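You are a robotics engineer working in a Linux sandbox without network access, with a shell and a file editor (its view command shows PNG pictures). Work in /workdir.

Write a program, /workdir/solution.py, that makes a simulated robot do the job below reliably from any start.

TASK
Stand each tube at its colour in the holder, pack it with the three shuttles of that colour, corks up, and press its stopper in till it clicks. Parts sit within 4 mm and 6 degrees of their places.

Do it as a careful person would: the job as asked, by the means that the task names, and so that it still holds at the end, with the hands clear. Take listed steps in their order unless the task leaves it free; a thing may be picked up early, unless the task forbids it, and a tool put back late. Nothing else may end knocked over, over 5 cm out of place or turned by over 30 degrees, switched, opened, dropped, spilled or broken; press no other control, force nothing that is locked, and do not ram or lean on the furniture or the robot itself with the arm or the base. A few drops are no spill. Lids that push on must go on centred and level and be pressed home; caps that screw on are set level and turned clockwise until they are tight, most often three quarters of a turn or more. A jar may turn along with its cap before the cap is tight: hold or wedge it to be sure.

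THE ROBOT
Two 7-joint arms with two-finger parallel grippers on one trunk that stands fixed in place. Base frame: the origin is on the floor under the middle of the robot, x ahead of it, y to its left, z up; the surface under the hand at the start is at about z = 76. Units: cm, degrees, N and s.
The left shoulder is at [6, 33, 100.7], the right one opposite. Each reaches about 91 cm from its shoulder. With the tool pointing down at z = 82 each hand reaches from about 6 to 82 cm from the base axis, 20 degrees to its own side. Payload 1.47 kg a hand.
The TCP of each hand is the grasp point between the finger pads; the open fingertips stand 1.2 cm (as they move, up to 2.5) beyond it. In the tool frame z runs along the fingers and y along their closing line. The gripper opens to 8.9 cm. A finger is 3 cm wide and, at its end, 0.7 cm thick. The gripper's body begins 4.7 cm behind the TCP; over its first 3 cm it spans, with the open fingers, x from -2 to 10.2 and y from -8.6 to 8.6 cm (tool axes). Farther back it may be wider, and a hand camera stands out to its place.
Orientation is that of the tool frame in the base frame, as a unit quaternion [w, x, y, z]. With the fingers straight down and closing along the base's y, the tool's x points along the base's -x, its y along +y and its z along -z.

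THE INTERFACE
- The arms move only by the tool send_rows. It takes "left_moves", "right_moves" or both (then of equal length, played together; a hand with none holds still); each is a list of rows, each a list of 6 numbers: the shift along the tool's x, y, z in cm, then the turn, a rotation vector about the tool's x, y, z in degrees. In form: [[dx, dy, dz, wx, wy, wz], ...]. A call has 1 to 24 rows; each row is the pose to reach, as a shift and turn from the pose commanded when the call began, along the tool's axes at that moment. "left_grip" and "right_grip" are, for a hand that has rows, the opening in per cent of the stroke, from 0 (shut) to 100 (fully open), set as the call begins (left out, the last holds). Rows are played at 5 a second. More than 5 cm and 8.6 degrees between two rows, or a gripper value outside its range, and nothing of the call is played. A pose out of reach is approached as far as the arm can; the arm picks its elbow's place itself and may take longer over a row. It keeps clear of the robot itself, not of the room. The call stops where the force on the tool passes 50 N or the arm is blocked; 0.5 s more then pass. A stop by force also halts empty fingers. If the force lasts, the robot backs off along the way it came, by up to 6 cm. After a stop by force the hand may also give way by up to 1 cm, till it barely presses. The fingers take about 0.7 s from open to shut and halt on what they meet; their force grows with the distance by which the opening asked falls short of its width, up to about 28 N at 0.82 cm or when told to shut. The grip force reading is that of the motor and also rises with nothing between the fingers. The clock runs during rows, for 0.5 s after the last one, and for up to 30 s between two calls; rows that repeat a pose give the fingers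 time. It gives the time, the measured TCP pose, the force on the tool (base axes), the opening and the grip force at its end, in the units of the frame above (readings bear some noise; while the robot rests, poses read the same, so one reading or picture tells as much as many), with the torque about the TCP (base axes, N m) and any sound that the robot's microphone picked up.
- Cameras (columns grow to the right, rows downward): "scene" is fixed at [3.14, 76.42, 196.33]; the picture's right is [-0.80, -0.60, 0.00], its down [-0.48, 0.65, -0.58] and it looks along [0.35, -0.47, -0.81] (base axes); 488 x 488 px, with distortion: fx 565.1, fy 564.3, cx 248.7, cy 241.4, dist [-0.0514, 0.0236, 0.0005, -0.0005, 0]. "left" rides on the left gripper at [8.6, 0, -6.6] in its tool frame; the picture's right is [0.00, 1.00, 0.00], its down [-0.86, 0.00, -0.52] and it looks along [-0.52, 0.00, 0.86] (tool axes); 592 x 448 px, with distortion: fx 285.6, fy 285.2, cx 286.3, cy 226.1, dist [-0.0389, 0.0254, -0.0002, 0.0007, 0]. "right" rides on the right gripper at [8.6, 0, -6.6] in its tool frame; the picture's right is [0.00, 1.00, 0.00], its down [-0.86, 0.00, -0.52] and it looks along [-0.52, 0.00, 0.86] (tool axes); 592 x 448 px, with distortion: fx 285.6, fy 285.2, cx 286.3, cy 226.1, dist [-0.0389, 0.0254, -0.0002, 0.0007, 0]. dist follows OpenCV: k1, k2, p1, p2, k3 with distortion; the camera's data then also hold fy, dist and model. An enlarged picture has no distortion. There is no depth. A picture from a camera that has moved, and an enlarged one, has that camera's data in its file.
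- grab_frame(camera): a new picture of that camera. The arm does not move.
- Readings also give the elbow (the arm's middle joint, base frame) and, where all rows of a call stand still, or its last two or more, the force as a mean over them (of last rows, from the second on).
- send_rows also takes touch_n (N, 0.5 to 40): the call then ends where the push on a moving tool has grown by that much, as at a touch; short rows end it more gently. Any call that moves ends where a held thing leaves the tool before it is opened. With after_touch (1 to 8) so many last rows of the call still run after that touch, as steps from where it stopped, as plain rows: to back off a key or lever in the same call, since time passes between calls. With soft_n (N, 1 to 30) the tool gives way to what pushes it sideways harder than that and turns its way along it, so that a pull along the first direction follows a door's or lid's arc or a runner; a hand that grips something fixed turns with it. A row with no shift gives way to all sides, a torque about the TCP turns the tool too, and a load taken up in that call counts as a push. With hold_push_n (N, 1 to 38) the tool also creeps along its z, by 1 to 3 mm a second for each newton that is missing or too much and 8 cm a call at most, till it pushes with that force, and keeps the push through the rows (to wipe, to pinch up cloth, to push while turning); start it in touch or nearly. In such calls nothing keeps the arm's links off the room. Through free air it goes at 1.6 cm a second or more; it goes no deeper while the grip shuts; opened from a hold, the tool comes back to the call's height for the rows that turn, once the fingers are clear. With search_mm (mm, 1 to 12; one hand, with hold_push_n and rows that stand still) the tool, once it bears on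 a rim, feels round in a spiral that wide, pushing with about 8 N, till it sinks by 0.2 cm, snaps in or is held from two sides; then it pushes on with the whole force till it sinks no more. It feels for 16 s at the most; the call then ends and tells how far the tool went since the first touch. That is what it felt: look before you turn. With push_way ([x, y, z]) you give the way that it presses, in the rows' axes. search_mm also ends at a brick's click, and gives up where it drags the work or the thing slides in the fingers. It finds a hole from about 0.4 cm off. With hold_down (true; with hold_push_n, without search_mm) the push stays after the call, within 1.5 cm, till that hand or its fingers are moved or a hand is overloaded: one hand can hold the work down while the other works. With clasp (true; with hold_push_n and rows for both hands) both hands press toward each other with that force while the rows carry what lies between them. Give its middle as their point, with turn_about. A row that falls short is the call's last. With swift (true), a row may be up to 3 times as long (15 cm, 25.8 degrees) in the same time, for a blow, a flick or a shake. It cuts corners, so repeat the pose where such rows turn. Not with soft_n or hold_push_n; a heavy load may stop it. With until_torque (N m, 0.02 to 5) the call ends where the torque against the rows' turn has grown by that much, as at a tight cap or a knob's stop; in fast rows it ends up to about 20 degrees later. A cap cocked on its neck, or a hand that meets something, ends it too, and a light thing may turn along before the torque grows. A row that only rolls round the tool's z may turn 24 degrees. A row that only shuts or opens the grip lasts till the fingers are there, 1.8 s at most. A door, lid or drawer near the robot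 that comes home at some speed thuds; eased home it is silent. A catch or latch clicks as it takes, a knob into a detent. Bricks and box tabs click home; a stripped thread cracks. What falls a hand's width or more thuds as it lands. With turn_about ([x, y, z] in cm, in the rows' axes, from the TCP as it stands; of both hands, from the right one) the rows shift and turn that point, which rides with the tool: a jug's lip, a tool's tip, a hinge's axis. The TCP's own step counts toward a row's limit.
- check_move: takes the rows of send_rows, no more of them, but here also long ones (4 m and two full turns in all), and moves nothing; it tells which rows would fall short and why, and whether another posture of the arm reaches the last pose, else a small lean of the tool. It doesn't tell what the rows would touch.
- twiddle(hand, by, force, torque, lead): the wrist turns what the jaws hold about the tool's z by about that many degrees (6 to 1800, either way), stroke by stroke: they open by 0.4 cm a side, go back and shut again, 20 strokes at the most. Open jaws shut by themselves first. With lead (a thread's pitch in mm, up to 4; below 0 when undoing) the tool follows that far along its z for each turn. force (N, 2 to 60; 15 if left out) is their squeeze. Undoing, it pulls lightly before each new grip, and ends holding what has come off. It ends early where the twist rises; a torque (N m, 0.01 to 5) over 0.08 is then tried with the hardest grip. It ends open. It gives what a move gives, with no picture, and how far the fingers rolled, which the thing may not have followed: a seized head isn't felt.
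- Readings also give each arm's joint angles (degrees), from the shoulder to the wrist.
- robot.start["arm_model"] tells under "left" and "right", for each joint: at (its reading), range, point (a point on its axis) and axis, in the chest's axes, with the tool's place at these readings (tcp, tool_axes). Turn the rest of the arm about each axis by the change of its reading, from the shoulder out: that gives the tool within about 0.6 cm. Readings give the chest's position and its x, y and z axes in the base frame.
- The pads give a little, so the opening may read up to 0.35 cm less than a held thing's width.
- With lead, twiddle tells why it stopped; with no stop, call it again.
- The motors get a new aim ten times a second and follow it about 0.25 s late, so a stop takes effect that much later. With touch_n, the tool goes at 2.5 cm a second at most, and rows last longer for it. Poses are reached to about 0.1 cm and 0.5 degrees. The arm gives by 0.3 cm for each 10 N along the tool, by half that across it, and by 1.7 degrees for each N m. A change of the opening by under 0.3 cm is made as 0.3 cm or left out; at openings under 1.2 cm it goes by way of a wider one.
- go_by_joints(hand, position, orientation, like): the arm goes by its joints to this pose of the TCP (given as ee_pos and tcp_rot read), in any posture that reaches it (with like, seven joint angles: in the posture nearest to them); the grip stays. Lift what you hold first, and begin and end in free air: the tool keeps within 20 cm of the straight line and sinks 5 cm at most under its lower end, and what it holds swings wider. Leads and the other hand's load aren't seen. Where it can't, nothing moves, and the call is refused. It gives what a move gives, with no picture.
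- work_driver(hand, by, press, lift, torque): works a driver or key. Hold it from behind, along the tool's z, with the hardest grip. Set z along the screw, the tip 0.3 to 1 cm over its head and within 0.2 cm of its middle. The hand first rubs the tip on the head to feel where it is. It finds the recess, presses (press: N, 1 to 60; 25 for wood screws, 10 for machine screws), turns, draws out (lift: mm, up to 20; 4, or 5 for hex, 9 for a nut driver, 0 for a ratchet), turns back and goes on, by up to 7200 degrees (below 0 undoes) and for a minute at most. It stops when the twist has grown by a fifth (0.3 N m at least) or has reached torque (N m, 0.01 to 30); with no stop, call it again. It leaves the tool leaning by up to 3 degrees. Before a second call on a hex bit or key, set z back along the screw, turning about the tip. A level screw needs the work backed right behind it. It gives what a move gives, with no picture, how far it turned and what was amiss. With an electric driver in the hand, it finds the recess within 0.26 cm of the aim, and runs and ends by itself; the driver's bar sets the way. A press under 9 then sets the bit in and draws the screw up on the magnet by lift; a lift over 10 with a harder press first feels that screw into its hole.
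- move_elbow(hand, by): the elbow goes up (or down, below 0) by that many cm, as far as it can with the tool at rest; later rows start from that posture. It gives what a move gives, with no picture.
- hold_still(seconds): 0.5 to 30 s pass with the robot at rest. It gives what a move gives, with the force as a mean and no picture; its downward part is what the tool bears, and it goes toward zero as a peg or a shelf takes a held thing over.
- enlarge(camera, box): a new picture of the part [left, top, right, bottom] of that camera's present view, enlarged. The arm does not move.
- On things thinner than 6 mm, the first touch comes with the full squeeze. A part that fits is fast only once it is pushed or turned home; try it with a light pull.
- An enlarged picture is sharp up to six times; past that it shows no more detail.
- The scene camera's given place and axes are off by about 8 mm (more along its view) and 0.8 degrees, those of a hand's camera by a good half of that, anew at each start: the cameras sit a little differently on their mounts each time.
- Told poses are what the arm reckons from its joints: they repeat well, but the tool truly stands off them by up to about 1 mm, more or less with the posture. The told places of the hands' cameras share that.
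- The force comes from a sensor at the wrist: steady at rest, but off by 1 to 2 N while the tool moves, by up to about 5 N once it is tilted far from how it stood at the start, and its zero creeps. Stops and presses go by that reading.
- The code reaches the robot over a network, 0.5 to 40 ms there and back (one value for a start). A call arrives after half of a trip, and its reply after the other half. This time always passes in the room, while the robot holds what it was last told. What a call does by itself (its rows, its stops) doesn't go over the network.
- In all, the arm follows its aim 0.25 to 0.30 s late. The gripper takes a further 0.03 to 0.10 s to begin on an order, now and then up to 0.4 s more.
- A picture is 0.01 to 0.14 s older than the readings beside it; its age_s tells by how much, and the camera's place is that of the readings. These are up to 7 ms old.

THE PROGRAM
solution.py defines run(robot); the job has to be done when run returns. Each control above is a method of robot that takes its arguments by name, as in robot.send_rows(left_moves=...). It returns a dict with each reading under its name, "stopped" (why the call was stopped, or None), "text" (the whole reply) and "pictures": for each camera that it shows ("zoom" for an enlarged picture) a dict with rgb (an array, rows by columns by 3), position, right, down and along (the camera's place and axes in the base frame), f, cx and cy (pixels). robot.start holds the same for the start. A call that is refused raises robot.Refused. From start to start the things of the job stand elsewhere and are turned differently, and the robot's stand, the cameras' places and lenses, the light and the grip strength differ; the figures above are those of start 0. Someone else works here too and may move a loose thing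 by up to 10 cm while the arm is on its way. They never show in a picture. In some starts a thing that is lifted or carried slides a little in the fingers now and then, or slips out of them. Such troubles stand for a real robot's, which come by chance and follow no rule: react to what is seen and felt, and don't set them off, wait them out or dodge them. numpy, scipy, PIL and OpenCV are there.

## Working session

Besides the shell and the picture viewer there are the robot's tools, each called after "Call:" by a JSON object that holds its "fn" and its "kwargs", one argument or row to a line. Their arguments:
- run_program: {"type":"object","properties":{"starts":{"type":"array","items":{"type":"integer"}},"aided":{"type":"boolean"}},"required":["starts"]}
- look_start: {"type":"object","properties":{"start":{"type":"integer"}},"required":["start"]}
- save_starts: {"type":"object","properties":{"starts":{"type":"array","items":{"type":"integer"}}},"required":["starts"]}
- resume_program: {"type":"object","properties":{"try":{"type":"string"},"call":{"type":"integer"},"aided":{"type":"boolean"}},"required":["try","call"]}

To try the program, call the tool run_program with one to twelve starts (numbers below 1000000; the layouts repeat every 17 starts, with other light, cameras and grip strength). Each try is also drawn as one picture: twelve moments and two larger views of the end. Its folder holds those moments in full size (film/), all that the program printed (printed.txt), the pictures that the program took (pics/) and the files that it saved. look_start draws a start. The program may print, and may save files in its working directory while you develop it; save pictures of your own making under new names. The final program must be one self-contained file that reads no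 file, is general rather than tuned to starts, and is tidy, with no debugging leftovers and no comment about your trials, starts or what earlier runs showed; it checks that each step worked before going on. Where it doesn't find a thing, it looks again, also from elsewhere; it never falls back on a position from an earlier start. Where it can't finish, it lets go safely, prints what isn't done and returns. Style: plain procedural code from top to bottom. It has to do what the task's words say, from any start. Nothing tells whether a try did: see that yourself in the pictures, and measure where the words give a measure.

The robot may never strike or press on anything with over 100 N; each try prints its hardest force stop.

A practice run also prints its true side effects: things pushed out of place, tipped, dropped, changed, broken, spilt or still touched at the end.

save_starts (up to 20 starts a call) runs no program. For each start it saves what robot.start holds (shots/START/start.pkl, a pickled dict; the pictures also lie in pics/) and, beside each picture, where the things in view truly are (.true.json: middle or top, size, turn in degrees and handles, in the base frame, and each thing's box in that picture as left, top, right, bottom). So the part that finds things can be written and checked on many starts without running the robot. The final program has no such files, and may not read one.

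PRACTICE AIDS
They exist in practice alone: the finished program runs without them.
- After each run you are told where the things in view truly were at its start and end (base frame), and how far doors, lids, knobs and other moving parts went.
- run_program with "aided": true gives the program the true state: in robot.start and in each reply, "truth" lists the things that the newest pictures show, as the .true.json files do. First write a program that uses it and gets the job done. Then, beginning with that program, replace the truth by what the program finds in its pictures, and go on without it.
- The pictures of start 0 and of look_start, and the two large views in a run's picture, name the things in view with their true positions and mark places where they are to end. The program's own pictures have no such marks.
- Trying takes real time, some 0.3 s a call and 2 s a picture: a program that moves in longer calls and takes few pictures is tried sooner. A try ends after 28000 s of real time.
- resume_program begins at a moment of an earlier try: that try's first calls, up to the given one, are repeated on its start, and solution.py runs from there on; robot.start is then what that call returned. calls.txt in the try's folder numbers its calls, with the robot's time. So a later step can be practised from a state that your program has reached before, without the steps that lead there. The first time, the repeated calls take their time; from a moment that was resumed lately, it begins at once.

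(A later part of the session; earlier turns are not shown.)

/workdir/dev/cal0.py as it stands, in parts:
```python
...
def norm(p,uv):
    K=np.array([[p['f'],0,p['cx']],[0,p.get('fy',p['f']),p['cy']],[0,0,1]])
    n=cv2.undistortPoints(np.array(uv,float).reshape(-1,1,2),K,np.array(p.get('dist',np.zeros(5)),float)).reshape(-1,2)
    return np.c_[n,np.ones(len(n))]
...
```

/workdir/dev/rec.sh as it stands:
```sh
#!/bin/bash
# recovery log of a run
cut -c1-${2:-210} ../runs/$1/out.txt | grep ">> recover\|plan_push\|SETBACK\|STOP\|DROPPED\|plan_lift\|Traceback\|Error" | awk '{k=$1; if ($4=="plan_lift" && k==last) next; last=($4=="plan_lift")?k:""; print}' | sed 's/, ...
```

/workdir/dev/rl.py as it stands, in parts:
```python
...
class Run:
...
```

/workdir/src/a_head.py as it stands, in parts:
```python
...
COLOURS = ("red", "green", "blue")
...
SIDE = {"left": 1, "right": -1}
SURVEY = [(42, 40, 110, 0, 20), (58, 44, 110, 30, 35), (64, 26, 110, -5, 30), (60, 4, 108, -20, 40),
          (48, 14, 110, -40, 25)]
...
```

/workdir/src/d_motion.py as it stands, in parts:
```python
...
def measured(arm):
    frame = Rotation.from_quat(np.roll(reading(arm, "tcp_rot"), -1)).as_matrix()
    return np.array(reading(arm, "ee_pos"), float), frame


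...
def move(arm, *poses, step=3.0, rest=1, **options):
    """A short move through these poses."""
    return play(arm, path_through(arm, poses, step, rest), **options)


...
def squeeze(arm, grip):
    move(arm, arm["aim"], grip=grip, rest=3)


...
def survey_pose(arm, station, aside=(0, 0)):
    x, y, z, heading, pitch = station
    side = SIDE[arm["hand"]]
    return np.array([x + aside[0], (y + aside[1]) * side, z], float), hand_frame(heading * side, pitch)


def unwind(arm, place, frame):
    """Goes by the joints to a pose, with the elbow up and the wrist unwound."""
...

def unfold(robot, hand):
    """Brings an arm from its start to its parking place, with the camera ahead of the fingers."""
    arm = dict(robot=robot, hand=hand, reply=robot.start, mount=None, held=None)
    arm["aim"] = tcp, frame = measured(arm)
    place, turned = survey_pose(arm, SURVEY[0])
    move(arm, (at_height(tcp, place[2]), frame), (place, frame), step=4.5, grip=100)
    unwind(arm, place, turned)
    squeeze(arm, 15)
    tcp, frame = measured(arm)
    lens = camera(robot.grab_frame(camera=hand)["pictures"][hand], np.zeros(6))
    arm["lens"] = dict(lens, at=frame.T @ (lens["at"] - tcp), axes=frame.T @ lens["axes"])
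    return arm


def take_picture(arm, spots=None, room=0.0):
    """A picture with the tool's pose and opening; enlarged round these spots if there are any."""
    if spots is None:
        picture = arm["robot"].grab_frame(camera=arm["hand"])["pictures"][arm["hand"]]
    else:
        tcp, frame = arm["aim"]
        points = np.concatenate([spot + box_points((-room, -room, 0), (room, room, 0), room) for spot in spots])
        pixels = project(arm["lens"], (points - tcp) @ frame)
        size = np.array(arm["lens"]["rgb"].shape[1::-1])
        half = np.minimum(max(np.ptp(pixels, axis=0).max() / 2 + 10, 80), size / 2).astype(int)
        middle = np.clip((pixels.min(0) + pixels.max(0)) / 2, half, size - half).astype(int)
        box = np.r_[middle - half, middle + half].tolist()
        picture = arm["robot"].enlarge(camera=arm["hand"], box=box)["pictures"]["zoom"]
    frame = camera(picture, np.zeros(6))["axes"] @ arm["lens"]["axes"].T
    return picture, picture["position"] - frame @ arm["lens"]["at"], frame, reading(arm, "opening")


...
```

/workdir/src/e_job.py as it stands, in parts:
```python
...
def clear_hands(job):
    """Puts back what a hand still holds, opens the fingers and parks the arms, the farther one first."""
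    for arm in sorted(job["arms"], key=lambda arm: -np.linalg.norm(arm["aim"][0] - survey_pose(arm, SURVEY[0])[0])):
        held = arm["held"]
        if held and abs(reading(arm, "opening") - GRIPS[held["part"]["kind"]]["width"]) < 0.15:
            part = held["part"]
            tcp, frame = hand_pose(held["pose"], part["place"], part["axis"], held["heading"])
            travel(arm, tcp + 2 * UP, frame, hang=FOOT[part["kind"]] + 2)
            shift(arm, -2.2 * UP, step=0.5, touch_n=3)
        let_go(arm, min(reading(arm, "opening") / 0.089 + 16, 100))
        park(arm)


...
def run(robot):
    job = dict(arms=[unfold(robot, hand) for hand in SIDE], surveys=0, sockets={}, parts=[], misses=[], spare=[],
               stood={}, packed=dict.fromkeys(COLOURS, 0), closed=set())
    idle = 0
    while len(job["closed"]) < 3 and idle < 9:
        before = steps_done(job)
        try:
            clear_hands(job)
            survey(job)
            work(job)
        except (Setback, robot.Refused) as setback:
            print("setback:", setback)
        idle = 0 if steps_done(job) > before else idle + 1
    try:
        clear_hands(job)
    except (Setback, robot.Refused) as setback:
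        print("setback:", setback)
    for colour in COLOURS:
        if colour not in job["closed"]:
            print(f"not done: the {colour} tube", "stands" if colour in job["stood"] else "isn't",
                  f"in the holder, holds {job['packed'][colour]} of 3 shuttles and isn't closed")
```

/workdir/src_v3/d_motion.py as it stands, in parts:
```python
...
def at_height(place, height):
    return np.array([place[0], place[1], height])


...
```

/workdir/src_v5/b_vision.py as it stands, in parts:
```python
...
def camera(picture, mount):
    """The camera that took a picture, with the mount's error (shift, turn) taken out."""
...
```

```bash
cd /workdir/dev; cat slips.py | head -30; grep -h "SETBACK" ../runs/0{17,20,28}_start*/out.txt | sed 's/^\[[^]]*\] //' | cut -c1-70 | sort | uniq -c | sort -rn | head -20
```

```text
from rl import *
for d in sorted(glob.glob(f'/workdir/runs/{sys.argv[1]}*')):
    try: r=Run(os.path.basename(d))
    except Exception as e: continue
    L=[l for l in r.log if 'now' in l and 'time' in l['now']]
    for i,l in enumerate(L):
        s=l['now'].get('stopped') or ''
        if 'left the tool' in s:
            h='left' if 'left hand' in s else 'right'
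            j=max(k for k in range(i) if 'pick_up' in L[k]['stack'] and 'squeeze' in L[k]['stack'])
            print(os.path.basename(d),l['call'],h,'dt %.1f'%(l['now']['time']-L[j]['now']['time']),'from',np.round(L[j]['now'][h+'_ee_pos']),'w',L[j]['now'][h+'_opening'],'at',np.round(l['now'][h+'_ee_pos']),l['stack'][-5:-1],l['now'][h+'_opening'])
     17 SETBACK the shuttle isn't where it was
     12 SETBACK fake slip shuttle
      6 SETBACK fake slip tube
      5 SETBACK the shuttle isn't between the fingers
      5 SETBACK no hand can take the fallen shuttle
      3 SETBACK the fingers met something beside the tube
      3 SETBACK fake slip stopper
      2 SETBACK the stopper isn't between the fingers
      2 SETBACK the fingers met something beside the shuttle
      2 SETBACK stopped in row 5 (right hand): the held thing left the tool; t
      2 SETBACK no hand can take the shuttle to its place
      1 SETBACK the shuttle couldn't be lined up with the rim
      1 SETBACK the fingers didn't close on the stopper
      1 SETBACK the fallen shuttle isn't where it was
      1 SETBACK stopped in row 5 (left hand): the held thing left the tool; th
      1 SETBACK stopped in row 4 (right hand): the held thing left the tool; t
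      1 SETBACK stopped in row 4 (left hand): the held thing left the tool; th
      1 SETBACK stopped in row 3 (right hand): the held thing left the tool; t
      1 SETBACK stopped in row 1 (left hand): the held thing left the tool; th
      1 SETBACK no hand can take the stopper to its place
```

```bash
cd /workdir/dev; cat > t53.py <<'E'
from rl import *
import collections
for d in sorted(glob.glob('/workdir/runs/0[0-2]*')):
    try: r=Run(os.path.basename(d))
    except Exception as e: continue
    if not r.start.get('truth'): continue
    first={}
    out=[]
    for l in [dict(now=r.start,call=0)]+[l for l in r.log if 'now' in l]:
        for t in l['now'].get('truth') or []:
            if any(k in t['name'] for k in('holder','board','card')) and 'centre' in t:
                p=np.array(t['centre']); q=first.setdefault(t['name'],p)
                if np.linalg.norm(p-q)>0.15: out.append((l['call'],t['name'],(p-q).round(1).tolist())); first[t['name']]=p
    print(os.path.basename(d),len(first),out[:3]) if out else None
print(first.keys())
E
timeout 500 python3 t53.py
```

```text
dict_keys(['tube holder'])
```

```bash
cd /workdir/dev; cat > t54.py <<'E'
from rl import *
for d in sorted(glob.glob('/workdir/runs/01[0-7]*')+glob.glob('/workdir/runs/028*')):
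    try: r=Run(os.path.basename(d))
    except Exception as e: continue
    if not r.start.get('truth'): continue
    T0=[(t['name'],np.array(t['centre'])) for t in r.start['truth'] if 'centre' in t]
    got=None
    for l in [l for l in r.log if 'now' in l]:
        if 'clear_hands' in l['stack'] and l['call']>60 or 'left the tool' in (l['now'].get('stopped') or ''): pass
        if 'left the tool' in (l['now'].get('stopped') or ''): break
        for t in l['now'].get('truth') or []:
            if 'centre' not in t: continue
            p=np.array(t['centre']); same=[q for n,q in T0 if n==t['name']]
            if same and min(np.linalg.norm(p-q) for q in same)>1 and min(abs(p[2]-q[2]) for q in same)<0.9 and np.linalg.norm((p-T0[0][1])[:2])>12 and l['name'] in('enlarge','grab_frame') and 'line_up' not in l['stack']:
                got=(l['call'],t['name'],p.round(1).tolist(),l['stack'][-4:-1]); break
        if got: break
    if got: print(os.path.basename(d),got)
E
timeout 550 python3 t54.py | cut -c1-150
```

```text
013_start100 (116, 'green-band shuttle', [48.1, -12.0, 80.3], ['pack_shuttle', 'pick_up', 'look'])
013_start101 (204, 'blue-band shuttle', [62.8, -23.9, 81.1], ['pack_shuttle', 'pick_up', 'look'])
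013_start104 (169, 'red-band shuttle', [61.8, -31.5, 81.1], ['pack_shuttle', 'pick_up', 'look'])
013_start105 (235, 'green-band shuttle', [58.3, -22.8, 81.1], ['run', 'run', 'survey'])
013_start107 (182, 'green-band shuttle', [57.2, -30.0, 81.1], ['pack_shuttle', 'pick_up', 'look'])
013_start111 (91, 'red-band shuttle', [51.8, -27.2, 80.3], ['pack_shuttle', 'pick_up', 'look'])
015_start119 (732, 'white tube stopper', [40.7, 40.3, 77.2], ['close_tube', 'pick_up', 'look'])
015_start120 (453, 'white tube stopper', [41.6, 38.6, 77.2], ['close_tube', 'pick_up', 'look'])
015_start121 (624, 'white tube stopper', [43.0, 39.7, 77.2], ['close_tube', 'pick_up', 'look'])
015_start122 (531, 'white tube stopper', [41.8, 38.1, 77.2], ['close_tube', 'pick_up', 'look'])
015_start123 (496, 'white tube stopper', [48.4, 47.5, 77.2], ['run', 'run', 'survey'])
015_start124 (515, 'white tube stopper', [41.8, 39.8, 77.2], ['close_tube', 'pick_up', 'look'])
015_start126 (486, 'white tube stopper', [41.3, 28.5, 77.2], ['run', 'run', 'survey'])
015_start128 (577, 'white tube stopper', [50.2, 38.1, 77.2], ['close_tube', 'pick_up', 'look'])
015_start130 (547, 'white tube stopper', [42.3, 39.6, 77.2], ['close_tube', 'pick_up', 'look'])
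017_start131 (396, 'green-band shuttle', [69.9, -8.4, 81.1], ['pack_shuttle', 'pick_up', 'look'])
017_start132 (363, 'red-band shuttle', [62.1, -9.5, 81.1], ['pack_shuttle', 'pick_up', 'look'])
017_start133 (319, 'blue-band shuttle', [54.5, -14.2, 81.1], ['pack_shuttle', 'pick_up', 'look'])
017_start134 (289, 'green-band shuttle', [68.5, -31.9, 81.2], ['pack_shuttle', 'pick_up', 'look'])
017_start137 (148, 'red-band shuttle', [48.9, -39.6, 80.3], ['pack_shuttle', 'pick_up', 'look'])
017_start145 (459, 'white tube stopper', [62.2, 38.7, 78.0], ['close_tube', 'pick_up', 'look'])
028_start172 (331, 'blue-band shuttle', [63.9, -23.1, 81.2], ['pick_up', 'look_closely', 'look'])
028_start175 (540, 'white tube stopper', [53.4, 25.9, 78.0], ['pick_up', 'take', 'look'])
028_start180 (156, 'green-band shuttle', [51.5, -14.0, 80.4], ['pick_up', 'look_closely', 'look'])
028_start181 (282, 'red-band shuttle', [57.2, -18.0, 81.1], ['pick_up', 'look_closely', 'look'])
```

```bash
cd /workdir; python3 - <<'E'
p='src/d_motion.py'; s=open(p).read()
old=s[s.index('def unfold('):s.index('def take_picture(')]
new='''def unfold(arm):
    """Brings an arm from its start to its parking place, with the camera ahead of the fingers, and
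    notes how the camera sits on the hand."""
    hand, (tcp, frame), (place, turned) = arm["hand"], measured(arm), survey_pose(arm, SURVEY[0])
    arm["aim"] = tcp, frame
    move(arm, (at_height(tcp, place[2]), frame), (place, frame), step=4.5, grip=100)
    unwind(arm, place, turned)
    squeeze(arm, 15)
    tcp, frame = measured(arm)
    lens = camera(arm["robot"].grab_frame(camera=hand)["pictures"][hand], np.zeros(6))
    arm["lens"] = dict(lens, at=frame.T @ (lens["at"] - tcp), axes=frame.T @ lens["axes"])


'''
open(p,'w').write(s.replace(old,new))
p='src/e_job.py'; s=open(p).read()
s=s.replace('''    job = dict(arms=[unfold(robot, hand) for hand in SIDE], surveys=0, sockets={}, parts=[], misses=[], spare=[],
               stood={}, packed=dict.fromkeys(COLOURS, 0), closed=set())
''','''    arms = [dict(robot=robot, hand=hand, reply=robot.start, aim=None, lens=None, mount=None, held=None)
            for hand in SIDE]
    job = dict(arms=arms, surveys=0, sockets={}, parts=[], misses=[], spare=[], stood={},
               packed=dict.fromkeys(COLOURS, 0), closed=set())
''')
s=s.replace('''    """Puts back what a hand still holds, opens the fingers and parks the arms, the farther one first."""
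''','''    """Puts back what a hand still holds, opens the fingers and parks the arms, the farther one first."""
    for arm in job["arms"]:
        if arm["lens"] is None:
            unfold(arm)
''')
open(p,'w').write(s)
for p in ('dev/state.py',):
    s=open(p).read()
    s=s.replace('arms=[unfold(robot, hand) for hand in SIDE]','arms=[dict(robot=robot, hand=hand, reply=robot.start, aim=None, lens=None, mount=None, held=None) for hand in SIDE]')
    open(p,'w').write(s)
E
grep -n "unfold" dev/*.py | cut -c1-150; awk 'length>120{print FILENAME": "FNR" "length}' src/[a-e]*.py; cd dev; ./build.sh; timeout 500 python3 mock2.py "[0]" | tail -5 | cut -c1-200
```

```text
dev/base1.py:52:def unfold(robot):
dev/base1.py:60:        AIM[h]=(p,R); show(h,'unfolded'); say(NOW[h+'_joint angles'])
dev/ex5.py:2:    unfold(robot)
dev/rl.py:22:                if 'unfold' in k['stack']:
dev/t44.py:5:        if 'now' not in l or 'left_ee_pos' not in l['now'] or 'unfold' in l['stack']: continue
dev/x_drop.py:19:    job = dict(arms=[unfold(robot, hand) for hand in SIDE], surveys=0, sockets={}, parts=[], misses=[], spare=[], stood={}, packed=di
dev/x_state.py:4:    job = dict(arms=[unfold(robot, hand) for hand in SIDE], surveys=0, parts=[], misses=[])
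1444 ../solution.py
12 15 j6 12 lim 98 ey 43 ez 120 j4 68 unw 2 []
13 15 j6 13 lim 89 ey 44 ez 118 j4 55 unw 2 []
14 15 j6 13 lim 90 ey 44 ez 124 j4 81 unw 2 []
15 15 j6 10 lim 84 ey 44 ez 119 j4 60 unw 2 []
16 15 j6 12 lim 80 ey 44 ez 119 j4 73 unw 2 []
```

Call:
{"fn": "run_program", "kwargs": {
  "starts": [182,183,184,185,186,187,188,189,190,191,192,193]
}}

```text
start 182: the program ran to its end; ended at 852 s after 636 calls; force stops 0; side effects: none; picture: runs/032_start182/film.png
truly, at the start (base frame, cm): tube holder middle [60.7, 9.5, 77.8], turned -8.0 degrees; short green tube middle [63.9, 35.4, 84.4], turned -93.0 degrees; green-band shuttle middle [55.5, -6.5, 81.1], turned 92.0 degrees; green-band shuttle middle [60.9, -23.0, 81.1], turned -19.0 degrees; green-band shuttle middle [71.3, -13.8, 81.1], turned 92.0 degrees; short blue tube middle [64.9, 54.4, 84.4], turned -93.0 degrees; blue-band shuttle middle [55.7, -14.3, 81.1], turned 92.0 degrees; blue-band shuttle middle [63.3, -6.2, 81.1], turned 92.0 degrees; blue-band shuttle middle [71.6, -27.1, 80.9], turned -134.0 degrees; short red tube middle [64.4, 44.9, 84.4], turned -93.0 degrees; red-band shuttle middle [50.4, -23.6, 80.9], turned 52.0 degrees; red-band shuttle middle [63.5, -14.0, 81.1], turned 92.0 degrees; red-band shuttle middle [71.1, -6.0, 81.1], turned 92.0 degrees; white tube stopper middle [56.2, 54.9, 78.0], turned 87.0 degrees; white tube stopper middle [55.7, 45.4, 78.0], turned 87.0 degrees; white tube stopper middle [50.2, 35.7, 77.8], turned 105.0 degrees
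truly, at the end (base frame, cm): tube holder middle [60.8, 9.5, 77.8], turned -8.0 degrees; short green tube middle [51.4, 10.8, 84.8], turned -144.0 degrees; green-band shuttle middle [51.4, 10.6, 81.9], turned 131.0 degrees; short blue tube middle [60.7, 9.5, 84.8], turned -137.0 degrees; blue-band shuttle middle [60.7, 9.4, 81.9], turned 77.0 degrees; blue-band shuttle middle [60.7, 9.5, 84.4], turned 84.0 degrees; short red tube middle [70.2, 8.1, 84.8], turned -150.0 degrees; red-band shuttle middle [70.2, 8.0, 81.9], turned 14.0 degrees; white tube stopper middle [60.7, 9.5, 92.9], turned 3.0 degrees; white tube stopper middle [51.4, 10.8, 92.9], turned 13.0 degrees; white tube stopper middle [70.2, 8.1, 92.9], turned 56.0 degrees; tube board middle [60.1, 45.1, 76.4], turned -93.0 degrees
["the shuttle isn't where it w"]

start 183: the program ran to its end; ended at 763 s after 575 calls; force stops 0; side effects: none; picture: runs/032_start183/film.png
truly, at the start (base frame, cm): tube holder middle [58.4, 12.9, 77.8], turned -153.0 degrees; short green tube middle [64.7, 38.5, 84.4], turned -86.0 degrees; green-band shuttle middle [55.7, -7.7, 81.1], turned 91.0 degrees; green-band shuttle middle [63.9, -23.1, 81.1], turned 91.0 degrees; green-band shuttle middle [71.5, -15.1, 81.1], turned 91.0 degrees; short blue tube middle [63.6, 57.4, 84.4], turned -86.0 degrees; blue-band shuttle middle [53.4, -16.1, 81.1], turned 12.0 degrees; blue-band shuttle middle [63.5, -7.5, 81.1], turned 91.0 degrees; blue-band shuttle middle [73.2, -23.8, 81.1], turned -171.0 degrees; short red tube middle [64.2, 48.0, 84.4], turned -86.0 degrees; red-band shuttle middle [55.1, -27.0, 81.1], turned -164.0 degrees; red-band shuttle middle [63.7, -15.3, 81.1], turned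 91.0 degrees; red-band shuttle middle [71.3, -7.3, 81.1], turned 91.0 degrees; white tube stopper middle [54.9, 56.9, 78.0], turned 94.0 degrees; white tube stopper middle [50.7, 47.0, 77.9], turned -60.0 degrees; white tube stopper middle [55.0, 35.3, 78.0], turned -81.0 degrees
truly, at the end (base frame, cm): tube holder middle [58.4, 12.9, 77.8], turned -153.0 degrees; short green tube middle [66.8, 17.3, 84.8], turned -107.0 degrees; green-band shuttle middle [66.7, 17.3, 81.9], turned 91.0 degrees; green-band shuttle middle [66.8, 17.2, 84.4], turned 143.0 degrees; short blue tube middle [58.3, 12.9, 84.8], turned -143.0 degrees; blue-band shuttle middle [58.2, 13.0, 81.9], turned 55.0 degrees; blue-band shuttle middle [58.2, 12.9, 84.4], turned 86.0 degrees; short red tube middle [50.0, 8.5, 84.8], turned -153.0 degrees; red-band shuttle middle [50.1, 8.5, 81.9], turned -101.0 degrees; red-band shuttle middle [50.0, 8.5, 84.4], turned 83.0 degrees; red-band shuttle middle [50.0, 8.4, 86.9], turned 121.0 degrees; white tube stopper middle [66.8, 17.3, 92.9], turned 17.0 degrees; white tube stopper middle [50.0, 8.5, 92.9], turned -142.0 degrees; white tube stopper middle [58.3, 12.9, 92.9], turned -128.0 degrees; tube board middle [59.9, 47.7, 76.4], turned -86.0 degrees
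[]

start 184: the program ran to its end; ended at 736 s after 570 calls; force stops 0; side effects: none; picture: runs/032_start184/film.png
truly, at the start (base frame, cm): tube holder middle [56.5, 9.8, 77.8], turned 122.0 degrees; short green tube middle [59.3, 32.6, 84.4], turned -88.0 degrees; green-band shuttle middle [51.2, -12.2, 81.1], turned 93.0 degrees; green-band shuttle middle [59.9, -32.7, 80.9], turned 8.0 degrees; green-band shuttle middle [67.1, -19.3, 81.1], turned 93.0 degrees; short blue tube middle [57.4, 54.9, 84.4], turned 49.0 degrees; blue-band shuttle middle [51.5, -20.0, 81.1], turned 93.0 degrees; blue-band shuttle middle [59.0, -11.8, 81.1], turned 93.0 degrees; blue-band shuttle middle [71.4, -28.9, 80.9], turned -43.0 degrees; short red tube middle [58.9, 42.1, 84.4], turned -88.0 degrees; red-band shuttle middle [51.9, -27.8, 81.1], turned 93.0 degrees; red-band shuttle middle [59.3, -19.6, 81.1], turned 93.0 degrees; red-band shuttle middle [66.7, -11.5, 81.1], turned 93.0 degrees; white tube stopper middle [46.2, 52.8, 78.0], turned 40.0 degrees; white tube stopper middle [50.2, 41.8, 78.0], turned 92.0 degrees; white tube stopper middle [47.8, 30.9, 78.0], turned 10.0 degrees
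truly, at the end (base frame, cm): tube holder middle [56.5, 9.8, 77.8], turned 122.0 degrees; short green tube middle [61.6, 1.8, 84.8], turned -116.0 degrees; green-band shuttle middle [61.6, 1.8, 81.9], turned 78.0 degrees; green-band shuttle middle [61.5, 1.8, 86.9], turned 85.0 degrees; short blue tube middle [56.5, 9.8, 84.8], turned 1.0 degrees; blue-band shuttle middle [56.5, 9.8, 81.9], turned 86.0 degrees; blue-band shuttle middle [56.5, 9.8, 84.4], turned 83.0 degrees; short red tube middle [51.4, 17.9, 84.8], turned -139.0 degrees; red-band shuttle middle [51.4, 18.0, 81.9], turned 147.0 degrees; red-band shuttle middle [51.3, 18.0, 84.4], turned 99.0 degrees; red-band shuttle middle [51.4, 18.0, 86.9], turned 91.0 degrees; white tube stopper middle [51.4, 17.9, 92.9], turned -40.0 degrees; white tube stopper middle [56.5, 9.8, 92.9], turned 20.0 degrees; white tube stopper middle [61.6, 1.8, 92.9], turned -52.0 degrees; tube board middle [54.6, 42.0, 76.4], turned -88.0 degrees; shuttle board middle [59.3, -19.6, 76.4], turned -87.0 degrees
[]

start 185: the program ran to its end; ended at 893 s after 655 calls; force stops 0; side effects: none; picture: runs/032_start185/film.png
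truly, at the start (base frame, cm): tube holder middle [65.5, 1.1, 77.8], turned 35.0 degrees; short green tube middle [68.8, 23.7, 84.4], turned -94.0 degrees; green-band shuttle middle [55.9, -17.9, 80.8], turned -151.0 degrees; green-band shuttle middle [68.8, -37.3, 81.1], turned 91.0 degrees; green-band shuttle middle [76.4, -29.4, 81.1], turned 91.0 degrees; short blue tube middle [70.1, 42.7, 84.4], turned -94.0 degrees; blue-band shuttle middle [59.9, -27.5, 81.1], turned -83.0 degrees; blue-band shuttle middle [68.5, -21.7, 81.1], turned 91.0 degrees; blue-band shuttle middle [80.1, -41.9, 80.8], turned 30.0 degrees; short red tube middle [66.6, 32.8, 84.4], turned 168.0 degrees; red-band shuttle middle [61.0, -37.4, 81.1], turned 91.0 degrees; red-band shuttle middle [68.6, -29.5, 81.1], turned 91.0 degrees; red-band shuttle middle [76.3, -21.6, 81.1], turned 91.0 degrees; white tube stopper middle [61.4, 43.3, 78.0], turned 86.0 degrees; white tube stopper middle [57.5, 33.0, 78.0], turned 91.0 degrees; white tube stopper middle [60.1, 24.3, 78.0], turned 86.0 degrees
truly, at the end (base frame, cm): tube holder middle [65.5, 1.1, 77.8], turned 35.0 degrees; short green tube middle [57.7, -4.4, 84.8], turned -122.0 degrees; short blue tube middle [65.4, 1.0, 84.8], turned -131.0 degrees; short red tube middle [73.3, 6.4, 84.8], turned 171.0 degrees; white tube stopper middle [73.3, 6.4, 92.9], turned 20.0 degrees; white tube stopper middle [57.7, -4.4, 92.9], turned 18.0 degrees; white tube stopper middle [65.4, 1.0, 92.9], turned 30.0 degrees; tube board middle [65.1, 33.5, 76.4], turned -94.0 degrees; shuttle board middle [68.6, -29.5, 76.4], turned -89.0 degrees
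[]

start 186: the program ran to its end; ended at 1165 s after 849 calls; force stops 0; side effects: none; picture: runs/032_start186/film.png
truly, at the start (base frame, cm): tube holder middle [62.3, 2.6, 77.8], turned 171.0 degrees; short green tube middle [68.7, 20.9, 84.4], turned -88.0 degrees; green-band shuttle middle [60.2, -21.7, 81.1], turned 90.0 degrees; green-band shuttle middle [67.5, -39.7, 81.1], turned -160.0 degrees; green-band shuttle middle [75.8, -29.5, 81.1], turned 90.0 degrees; short blue tube middle [69.0, 43.0, 84.4], turned 109.0 degrees; blue-band shuttle middle [60.2, -29.5, 81.1], turned 90.0 degrees; blue-band shuttle middle [68.0, -21.7, 81.1], turned 90.0 degrees; blue-band shuttle middle [75.8, -37.3, 81.1], turned 90.0 degrees; short red tube middle [68.4, 30.4, 84.4], turned -88.0 degrees; red-band shuttle middle [56.5, -42.4, 80.8], turned 50.0 degrees; red-band shuttle middle [68.0, -29.5, 81.1], turned 90.0 degrees; red-band shuttle middle [80.0, -19.9, 80.9], turned 76.0 degrees; white tube stopper middle [59.4, 39.6, 78.0], turned 92.0 degrees; white tube stopper middle [59.7, 30.1, 78.0], turned 92.0 degrees; white tube stopper middle [57.7, 20.3, 78.0], turned -2.0 degrees
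truly, at the end (base frame, cm): tube holder middle [62.3, 2.6, 77.8], turned 171.0 degrees; short green tube middle [71.7, 1.2, 84.8], turned -153.0 degrees; green-band shuttle middle [71.6, 1.2, 86.9], turned 38.0 degrees; short blue tube middle [62.2, 2.6, 84.8], turned 72.0 degrees; blue-band shuttle middle [62.1, 2.7, 81.9], turned 128.0 degrees; short red tube middle [52.9, 4.2, 84.8], turned -120.0 degrees; red-band shuttle middle [53.0, 4.1, 81.9], turned 132.0 degrees; white tube stopper middle [71.7, 1.2, 92.9], turned 22.0 degrees; white tube stopper middle [62.2, 2.6, 92.9], turned 30.0 degrees; white tube stopper middle [52.9, 4.2, 92.9], turned -56.0 degrees; tube board middle [64.1, 30.2, 76.4], turned -88.0 degrees; shuttle board middle [68.0, -29.5, 76.4], turned -90.0 degrees
['stopped in row 5 (left hand)', "the shuttle isn't where it w", 'stopped in row 4 (right hand']

start 187: the program ran to its end; ended at 742 s after 569 calls; force stops 0; side effects: none; picture: runs/032_start187/film.png
truly, at the start (base frame, cm): tube holder middle [54.4, 13.9, 77.8], turned 166.0 degrees; short green tube middle [58.8, 31.8, 84.4], turned -88.0 degrees; green-band shuttle middle [51.8, -11.7, 81.1], turned 86.0 degrees; green-band shuttle middle [58.6, -27.8, 81.1], turned 86.0 degrees; green-band shuttle middle [66.9, -20.5, 81.1], turned 86.0 degrees; short blue tube middle [58.1, 54.5, 84.4], turned 178.0 degrees; blue-band shuttle middle [51.3, -19.5, 81.1], turned 86.0 degrees; blue-band shuttle middle [59.6, -12.2, 81.1], turned 86.0 degrees; blue-band shuttle middle [66.6, -30.1, 81.1], turned 99.0 degrees; short red tube middle [58.5, 41.3, 84.4], turned -88.0 degrees; red-band shuttle middle [46.0, -30.1, 80.8], turned 112.0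 degrees; red-band shuttle middle [59.1, -20.0, 81.1], turned 86.0 degrees; red-band shuttle middle [67.4, -12.7, 81.1], turned 86.0 degrees; white tube stopper middle [46.1, 55.5, 77.9], turned 176.0 degrees; white tube stopper middle [49.8, 41.0, 78.0], turned 92.0 degrees; white tube stopper middle [47.0, 28.3, 78.0], turned -107.0 degrees
truly, at the end (base frame, cm): tube holder middle [54.4, 13.9, 77.8], turned 166.0 degrees; short green tube middle [63.6, 11.7, 84.8], turned -107.0 degrees; green-band shuttle middle [63.6, 11.7, 81.9], turned 120.0 degrees; green-band shuttle middle [63.5, 11.8, 84.4], turned 143.0 degrees; green-band shuttle middle [63.6, 11.7, 86.9], turned 147.0 degrees; short blue tube middle [54.4, 13.9, 84.8], turned 134.0 degrees; blue-band shuttle middle [54.3, 14.0, 81.9], turned 88.0 degrees; blue-band shuttle middle [54.3, 13.9, 84.4], turned 94.0 degrees; short red tube middle [45.1, 16.2, 84.8], turned -145.0 degrees; red-band shuttle middle [45.1, 16.2, 81.9], turned 131.0 degrees; red-band shuttle middle [45.1, 16.1, 84.4], turned 92.0 degrees; red-band shuttle middle [45.2, 16.2, 86.9], turned 97.0 degrees; white tube stopper middle [45.1, 16.2, 92.9], turned 138.0 degrees; white tube stopper middle [54.4, 13.9, 92.9], turned 23.0 degrees; white tube stopper middle [63.6, 11.7, 92.9], turned -156.0 degrees; tube board middle [54.2, 41.2, 76.4], turned -88.0 degrees
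[]

start 188: the program ran to its end; ended at 858 s after 644 calls; force stops 0; side effects: none; picture: runs/032_start188/film.png
truly, at the start (base frame, cm): tube holder middle [59.1, 1.7, 77.8], turned 168.0 degrees; short green tube middle [63.8, 28.4, 84.4], turned -88.0 degrees; green-band shuttle middle [55.2, -14.3, 81.1], turned 6.0 degrees; green-band shuttle middle [64.6, -32.4, 81.1], turned 93.0 degrees; green-band shuttle middle [72.0, -24.2, 81.1], turned 93.0 degrees; short blue tube middle [63.1, 47.4, 84.4], turned -88.0 degrees; blue-band shuttle middle [56.5, -28.2, 81.1], turned 4.0 degrees; blue-band shuttle middle [63.6, -13.2, 81.1], turned 3.0 degrees; blue-band shuttle middle [73.3, -37.6, 80.9], turned 63.0 degrees; short red tube middle [63.5, 37.9, 84.4], turned -88.0 degrees; red-band shuttle middle [53.1, -36.5, 80.8], turned 88.0 degrees; red-band shuttle middle [64.2, -24.7, 81.1], turned 93.0 degrees; red-band shuttle middle [74.4, -13.5, 80.9], turned 100.0 degrees; white tube stopper middle [50.8, 50.7, 78.0], turned -162.0 degrees; white tube stopper middle [54.8, 37.5, 78.0], turned 92.0 degrees; white tube stopper middle [53.7, 25.4, 78.0], turned -57.0 degrees
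truly, at the end (base frame, cm): tube holder middle [59.1, 1.7, 77.8], turned 168.0 degrees; short green tube middle [68.5, -0.3, 84.8], turned -99.0 degrees; short blue tube middle [59.1, 1.6, 84.8], turned -157.0 degrees; blue-band shuttle middle [59.2, 1.6, 84.4], turned 44.0 degrees; short red tube middle [49.7, 3.5, 84.8], turned -164.0 degrees; red-band shuttle middle [49.6, 3.6, 84.4], turned 139.0 degrees; white tube stopper middle [49.7, 3.5, 92.9], turned 104.0 degrees; white tube stopper middle [59.1, 1.6, 92.9], turned 19.0 degrees; white tube stopper middle [68.5, -0.3, 92.9], turned -111.0 degrees; tube board middle [59.2, 37.7, 76.4], turned -88.0 degrees; shuttle board middle [64.2, -24.7, 76.4], turned -87.0 degrees
["the shuttle isn't between th"]

start 189: the program ran to its end; ended at 980 s after 733 calls; force stops 0; side effects: none; picture: runs/032_start189/film.png
truly, at the start (base frame, cm): tube holder middle [65.9, -0.8, 77.8], turned 85.0 degrees; short green tube middle [68.1, 22.2, 84.4], turned -90.0 degrees; green-band shuttle middle [60.2, -21.7, 81.1], turned 90.0 degrees; green-band shuttle middle [68.0, -37.3, 81.1], turned 90.0 degrees; green-band shuttle middle [75.8, -29.5, 81.1], turned 90.0 degrees; short blue tube middle [68.3, 41.2, 84.4], turned -90.0 degrees; blue-band shuttle middle [60.2, -29.5, 81.1], turned 90.0 degrees; blue-band shuttle middle [68.0, -21.7, 81.1], turned 90.0 degrees; blue-band shuttle middle [79.8, -39.5, 80.9], turned -157.0 degrees; short red tube middle [68.2, 31.7, 84.4], turned -90.0 degrees; red-band shuttle middle [60.2, -37.3, 81.1], turned 90.0 degrees; red-band shuttle middle [68.0, -29.5, 81.1], turned 90.0 degrees; red-band shuttle middle [75.8, -21.7, 81.1], turned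 90.0 degrees; white tube stopper middle [58.6, 45.9, 77.9], turned -17.0 degrees; white tube stopper middle [59.5, 31.7, 78.0], turned 90.0 degrees; white tube stopper middle [55.6, 20.7, 78.0], turned -64.0 degrees
truly, at the end (base frame, cm): tube holder middle [65.9, -0.8, 77.8], turned 85.0 degrees; short green tube middle [65.1, -10.3, 84.8], turned -167.0 degrees; green-band shuttle middle [65.0, -10.5, 84.4], turned 94.0 degrees; short blue tube middle [65.9, -0.8, 84.8], turned -152.0 degrees; short red tube middle [66.7, 8.8, 84.8], turned -145.0 degrees; red-band shuttle middle [66.6, 8.8, 84.4], turned 105.0 degrees; white tube stopper middle [66.7, 8.8, 92.9], turned -53.0 degrees; white tube stopper middle [65.1, -10.3, 92.9], turned 17.0 degrees; white tube stopper middle [65.9, -0.8, 92.9], turned -109.0 degrees; tube board middle [63.9, 31.7, 76.4], turned -90.0 degrees; shuttle board middle [68.0, -29.5, 76.4], turned -90.0 degrees
['stopped in row 5 (left hand)']

start 190: the program ran to its end; ended at 811 s after 612 calls; force stops 0; side effects: none; picture: runs/032_start190/film.png
truly, at the start (base frame, cm): tube holder middle [65.2, 3.8, 77.8], turned 175.0 degrees; short green tube middle [69.2, 21.3, 84.4], turned -90.0 degrees; green-band shuttle middle [60.1, -23.3, 81.1], turned 92.0 degrees; green-band shuttle middle [68.5, -38.5, 81.1], turned 92.0 degrees; green-band shuttle middle [76.0, -30.5, 81.1], turned 92.0 degrees; short blue tube middle [69.0, 40.3, 84.4], turned -90.0 degrees; blue-band shuttle middle [60.4, -31.0, 81.1], turned 92.0 degrees; blue-band shuttle middle [67.9, -23.0, 81.1], turned 92.0 degrees; blue-band shuttle middle [76.3, -38.3, 81.1], turned 92.0 degrees; short red tube middle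 [69.1, 30.8, 84.4], turned -90.0 degrees; red-band shuttle middle [55.6, -40.6, 80.9], turned 61.0 degrees; red-band shuttle middle [68.2, -30.8, 81.1], turned 92.0 degrees; red-band shuttle middle [75.7, -22.7, 81.1], turned 92.0 degrees; white tube stopper middle [56.0, 41.9, 78.0], turned -4.0 degrees; white tube stopper middle [60.4, 30.7, 78.0], turned 90.0 degrees; white tube stopper middle [58.8, 21.2, 78.0], turned 16.0 degrees
truly, at the end (base frame, cm): tube holder middle [65.2, 3.8, 77.8], turned 175.0 degrees; short green tube middle [74.8, 3.0, 84.8], turned -139.0 degrees; green-band shuttle middle [74.7, 3.0, 81.9], turned 84.0 degrees; short blue tube middle [65.3, 3.8, 84.8], turned -148.0 degrees; short red tube middle [55.8, 4.7, 84.8], turned -154.0 degrees; white tube stopper middle [55.8, 4.7, 92.9], turned -95.0 degrees; white tube stopper middle [65.3, 3.8, 92.9], turned 30.0 degrees; white tube stopper middle [74.8, 3.0, 92.9], turned -32.0 degrees; tube board middle [64.8, 30.8, 76.4], turned -90.0 degrees; shuttle board middle [68.2, -30.8, 76.4], turned -88.0 degrees
[]

start 191: the program ran to its end; ended at 827 s after 627 calls; force stops 0; side effects: none; picture: runs/032_start191/film.png
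truly, at the start (base frame, cm): tube holder middle [52.8, 1.4, 77.8], turned 163.0 degrees; short green tube middle [59.7, 21.1, 84.4], turned -87.0 degrees; green-band shuttle middle [46.1, -20.0, 80.9], turned 131.0 degrees; green-band shuttle middle [58.9, -37.2, 81.1], turned 88.0 degrees; green-band shuttle middle [66.9, -29.6, 81.1], turned 88.0 degrees; short blue tube middle [58.7, 40.1, 84.4], turned -87.0 degrees; blue-band shuttle middle [50.6, -32.8, 81.1], turned 5.0 degrees; blue-band shuttle middle [59.4, -21.6, 81.1], turned 88.0 degrees; blue-band shuttle middle [66.7, -37.4, 81.1], turned 88.0 degrees; short red tube middle [59.2, 30.6, 84.4], turned -87.0 degrees; red-band shuttle middle [49.0, -41.6, 80.9], turned -14.0 degrees; red-band shuttle middle [59.1, -29.4, 81.1], turned 88.0 degrees; red-band shuttle middle [68.5, -21.8, 81.1], turned 175.0 degrees; white tube stopper middle [45.6, 41.2, 78.0], turned -83.0 degrees; white tube stopper middle [50.5, 30.2, 78.0], turned 93.0 degrees; white tube stopper middle [48.0, 18.5, 78.0], turned 37.0 degrees
truly, at the end (base frame, cm): tube holder middle [52.8, 1.4, 77.8], turned 163.0 degrees; short green tube middle [62.0, -1.4, 84.8], turned -107.0 degrees; short blue tube middle [52.9, 1.5, 84.8], turned -152.0 degrees; blue-band shuttle middle [52.8, 1.5, 81.9], turned 65.0 degrees; short red tube middle [43.8, 4.1, 84.8], turned -159.0 degrees; red-band shuttle middle [43.7, 4.2, 81.9], turned 41.0 degrees; white tube stopper middle [43.8, 4.1, 92.9], turned -133.0 degrees; white tube stopper middle [52.9, 1.5, 92.9], turned 27.0 degrees; white tube stopper middle [62.0, -1.4, 92.9], turned -13.0 degrees; tube board middle [54.9, 30.4, 76.4], turned -87.0 degrees; shuttle board middle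 [59.1, -29.4, 76.4], turned -92.0 degrees
["the shuttle isn't between th"]

start 192: the program ran to its end; ended at 1075 s after 769 calls; force stops 0; side effects: none; picture: runs/032_start192/film.png
truly, at the start (base frame, cm): tube holder middle [53.1, 3.0, 77.8], turned -6.0 degrees; short green tube middle [57.6, 21.5, 84.4], turned -7.0 degrees; green-band shuttle middle [50.6, -20.6, 81.1], turned 88.0 degrees; green-band shuttle middle [57.8, -36.4, 81.1], turned 88.0 degrees; green-band shuttle middle [65.9, -28.9, 81.1], turned 88.0 degrees; short blue tube middle [58.8, 41.0, 84.4], turned -90.0 degrees; blue-band shuttle middle [50.3, -28.4, 81.1], turned 88.0 degrees; blue-band shuttle middle [58.4, -20.8, 81.1], turned 88.0 degrees; blue-band shuttle middle [67.3, -42.1, 80.8], turned 35.0 degrees; short red tube middle [58.8, 31.5, 84.4], turned -90.0 degrees; red-band shuttle middle [49.3, -39.7, 81.1], turned 76.0 degrees; red-band shuttle middle [58.1, -28.6, 81.1], turned 88.0 degrees; red-band shuttle middle [66.2, -21.1, 81.1], turned 88.0 degrees; white tube stopper middle [49.1, 45.4, 78.0], turned 133.0 degrees; white tube stopper middle [50.1, 31.5, 78.0], turned 90.0 degrees; white tube stopper middle [47.5, 18.5, 78.0], turned 109.0 degrees
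truly, at the end (base frame, cm): tube holder middle [53.2, 3.0, 77.8], turned -6.0 degrees; short green tube middle [43.7, 4.1, 84.8], turned -31.0 degrees; short blue tube middle [53.1, 3.1, 84.8], turned -156.0 degrees; blue-band shuttle middle [53.1, 3.1, 81.9], turned 142.0 degrees; blue-band shuttle middle [53.1, 3.1, 84.4], turned 78.0 degrees; blue-band shuttle middle [53.1, 3.2, 86.9], turned -94.0 degrees; short red tube middle [62.6, 2.0, 84.8], turned -115.0 degrees; white tube stopper middle [43.7, 4.1, 92.9], turned 92.0 degrees; white tube stopper middle [53.1, 3.1, 92.9], turned 23.0 degrees; white tube stopper middle [62.6, 2.0, 92.9], turned 64.0 degrees; tube board middle [54.5, 31.5, 76.4], turned -90.0 degrees; shuttle board middle [58.1, -28.6, 76.4], turned -92.0 degrees
["the shuttle isn't between th", 'stopped in row 4 (right hand']

start 193: the program ran to its end; ended at 736 s after 565 calls; force stops 0; side effects: none; picture: runs/032_start193/film.png
truly, at the start (base frame, cm): tube holder middle [54.9, -1.5, 77.8], turned 3.0 degrees; short green tube middle [58.8, 20.9, 84.4], turned -89.0 degrees; green-band shuttle middle [50.8, -25.1, 81.1], turned -104.0 degrees; green-band shuttle middle [60.1, -42.5, 81.1], turned 93.0 degrees; green-band shuttle middle [67.5, -34.3, 81.1], turned 93.0 degrees; short blue tube middle [58.5, 39.9, 84.4], turned -89.0 degrees; blue-band shuttle middle [51.9, -35.2, 81.1], turned 93.0 degrees; blue-band shuttle middle [59.2, -26.9, 81.1], turned 93.0 degrees; blue-band shuttle middle [67.9, -42.0, 81.1], turned 93.0 degrees; short red tube middle [58.6, 30.4, 84.4], turned -89.0 degrees; red-band shuttle middle [50.9, -43.8, 81.1], turned 152.0 degrees; red-band shuttle middle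 [59.7, -34.7, 81.1], turned 93.0 degrees; red-band shuttle middle [67.0, -26.5, 81.1], turned 93.0 degrees; white tube stopper middle [46.9, 40.6, 78.0], turned -90.0 degrees; white tube stopper middle [49.9, 30.3, 78.0], turned 91.0 degrees; white tube stopper middle [49.3, 17.7, 78.0], turned -180.0 degrees
truly, at the end (base frame, cm): tube holder middle [55.0, -1.5, 77.8], turned 3.0 degrees; short green tube middle [45.5, -2.0, 84.8], turned -119.0 degrees; green-band shuttle middle [45.5, -2.0, 81.9], turned -52.0 degrees; short blue tube middle [55.0, -1.4, 84.8], turned -154.0 degrees; blue-band shuttle middle [55.0, -1.4, 81.9], turned 154.0 degrees; blue-band shuttle middle [55.0, -1.4, 84.4], turned 119.0 degrees; short red tube middle [64.5, -1.0, 84.8], turned -166.0 degrees; white tube stopper middle [64.5, -1.0, 92.9], turned -167.0 degrees; white tube stopper middle [55.0, -1.4, 92.9], turned 37.0 degrees; white tube stopper middle [45.5, -2.0, 92.9], turned -166.0 degrees; tube board middle [54.3, 30.3, 76.4], turned -89.0 degrees; shuttle board middle [59.7, -34.7, 76.4], turned -87.0 degrees
[]
```

```bash
cd /workdir; cp -r src src_v6; for d in runs/032_*; do echo -n "$d: "; grep -h "count_corks\|>> pack_shuttle" $d/out.txt | awk '/pack_shuttle/{c=substr($NF,1,1)} /count_corks/{printf "%s%s ",c,$NF}'; echo; done; cd dev; for s in 186 189 192; do ./rec.sh 032_start$s 150; echo; done; ls ../runs/032_start186 ../runs/032_start186/film
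```

```text
runs/032_start182: r1 g1 b0 g0 b2 r2 r3 g3 b3 
runs/032_start183: b0 r0 g0 r0 b1 g2 r3 g3 b3 
runs/032_start184: g1 b1 r0 b2 r2 g2 r3 g3 b3 
runs/032_start185: g1 b1 r0 b2 g0 r0 g3 b3 b2 r3 
runs/032_start186: r0 b0 g0 r0 b2 g0 b3 r3 g3 
runs/032_start187: r1 b0 g1 g0 r0 b2 b3 g3 r3 
runs/032_start188: g1 b1 r1 b0 g2 r2 r3 g3 b3 
runs/032_start189: r0 g0 b0 b1 g2 r2 b3 b2 b2 r3 g3 
runs/032_start190: r0 g1 b0 b0 r2 g1 r3 g3 b3 
runs/032_start191: g0 r0 b0 g2 r0 b2 b3 g3 r3 
runs/032_start192: r0 b0 g0 g2 r2 b2 g3 r3 r2 b3 
runs/032_start193: g0 r1 b1 b2 r2 g2 r3 g3 b3 
[59 t100 p15] STOP stopped in row 5 (left hand): the held thing left the tool; the commanded pose is now the measured one
[59 t100 p15] SETBACK stopped in row 5 (left hand): the held thing left the tool; the commanded pose is now the measured one
[200 t295 p48] SETBACK the shuttle isn't where it was
[329 t483 p77] STOP stopped in row 4 (right hand): the held thing left the tool; the commanded pose is now the measured one
[329 t483 p77] SETBACK stopped in row 4 (right hand): the held thing left the tool; the commanded pose is now the measured one
[596 t845 p135] >> recover <shuttle green [62.43 -3.24 80.88] lean 72.5 s0.49>
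[608 t859 p137] plan_lift -> [right, [0.3 0.  2.1] p-104.0 r0.0, -95.34, [[ 59.91 -25.78  80.14]
[636 t903 p137] >> recover <shuttle green [ 59.93 -26.08  78.04] lean 104.0 s0.49>
[645 t912 p139] plan_lift -> [right, [-0.2  0.   1.9] p89.0 r0.0, 93.36, [[ 75.85 -37.7   85.39]

[122 t181 p29] STOP stopped in row 5 (left hand): the held thing left the tool; the commanded pose is now the measured one
[122 t181 p29] SETBACK stopped in row 5 (left hand): the held thing left the tool; the commanded pose is now the measured one

[352 t483 p84] SETBACK the shuttle isn't between the fingers
[617 t855 p139] STOP stopped in row 4 (right hand): the held thing left the tool; the commanded pose is now the measured one
[617 t855 p139] SETBACK stopped in row 4 (right hand): the held thing left the tool; the commanded pose is now the measured one
[656 t896 p149] >> recover <shuttle blue [ 48.78 -24.75  77.88] lean 102.8 s0.46>
[665 t936 p151] plan_lift -> [right, [-0.2  0.   1.9] p89.0 r0.0, 105.26, [[57.85 21.63 85.38]

../runs/032_start186:
calls.txt
film
film.png
log.pkl
out.txt
pics
printed.txt
solution.py

../runs/032_start186/film:
00_0s.png
01_37s.png
02_91s.png
03_129s.png
04_189s.png
05_263s.png
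06_326s.png
07_489s.png
08_622s.png
09_852s.png
10_999s.png
11_1165s.png
```

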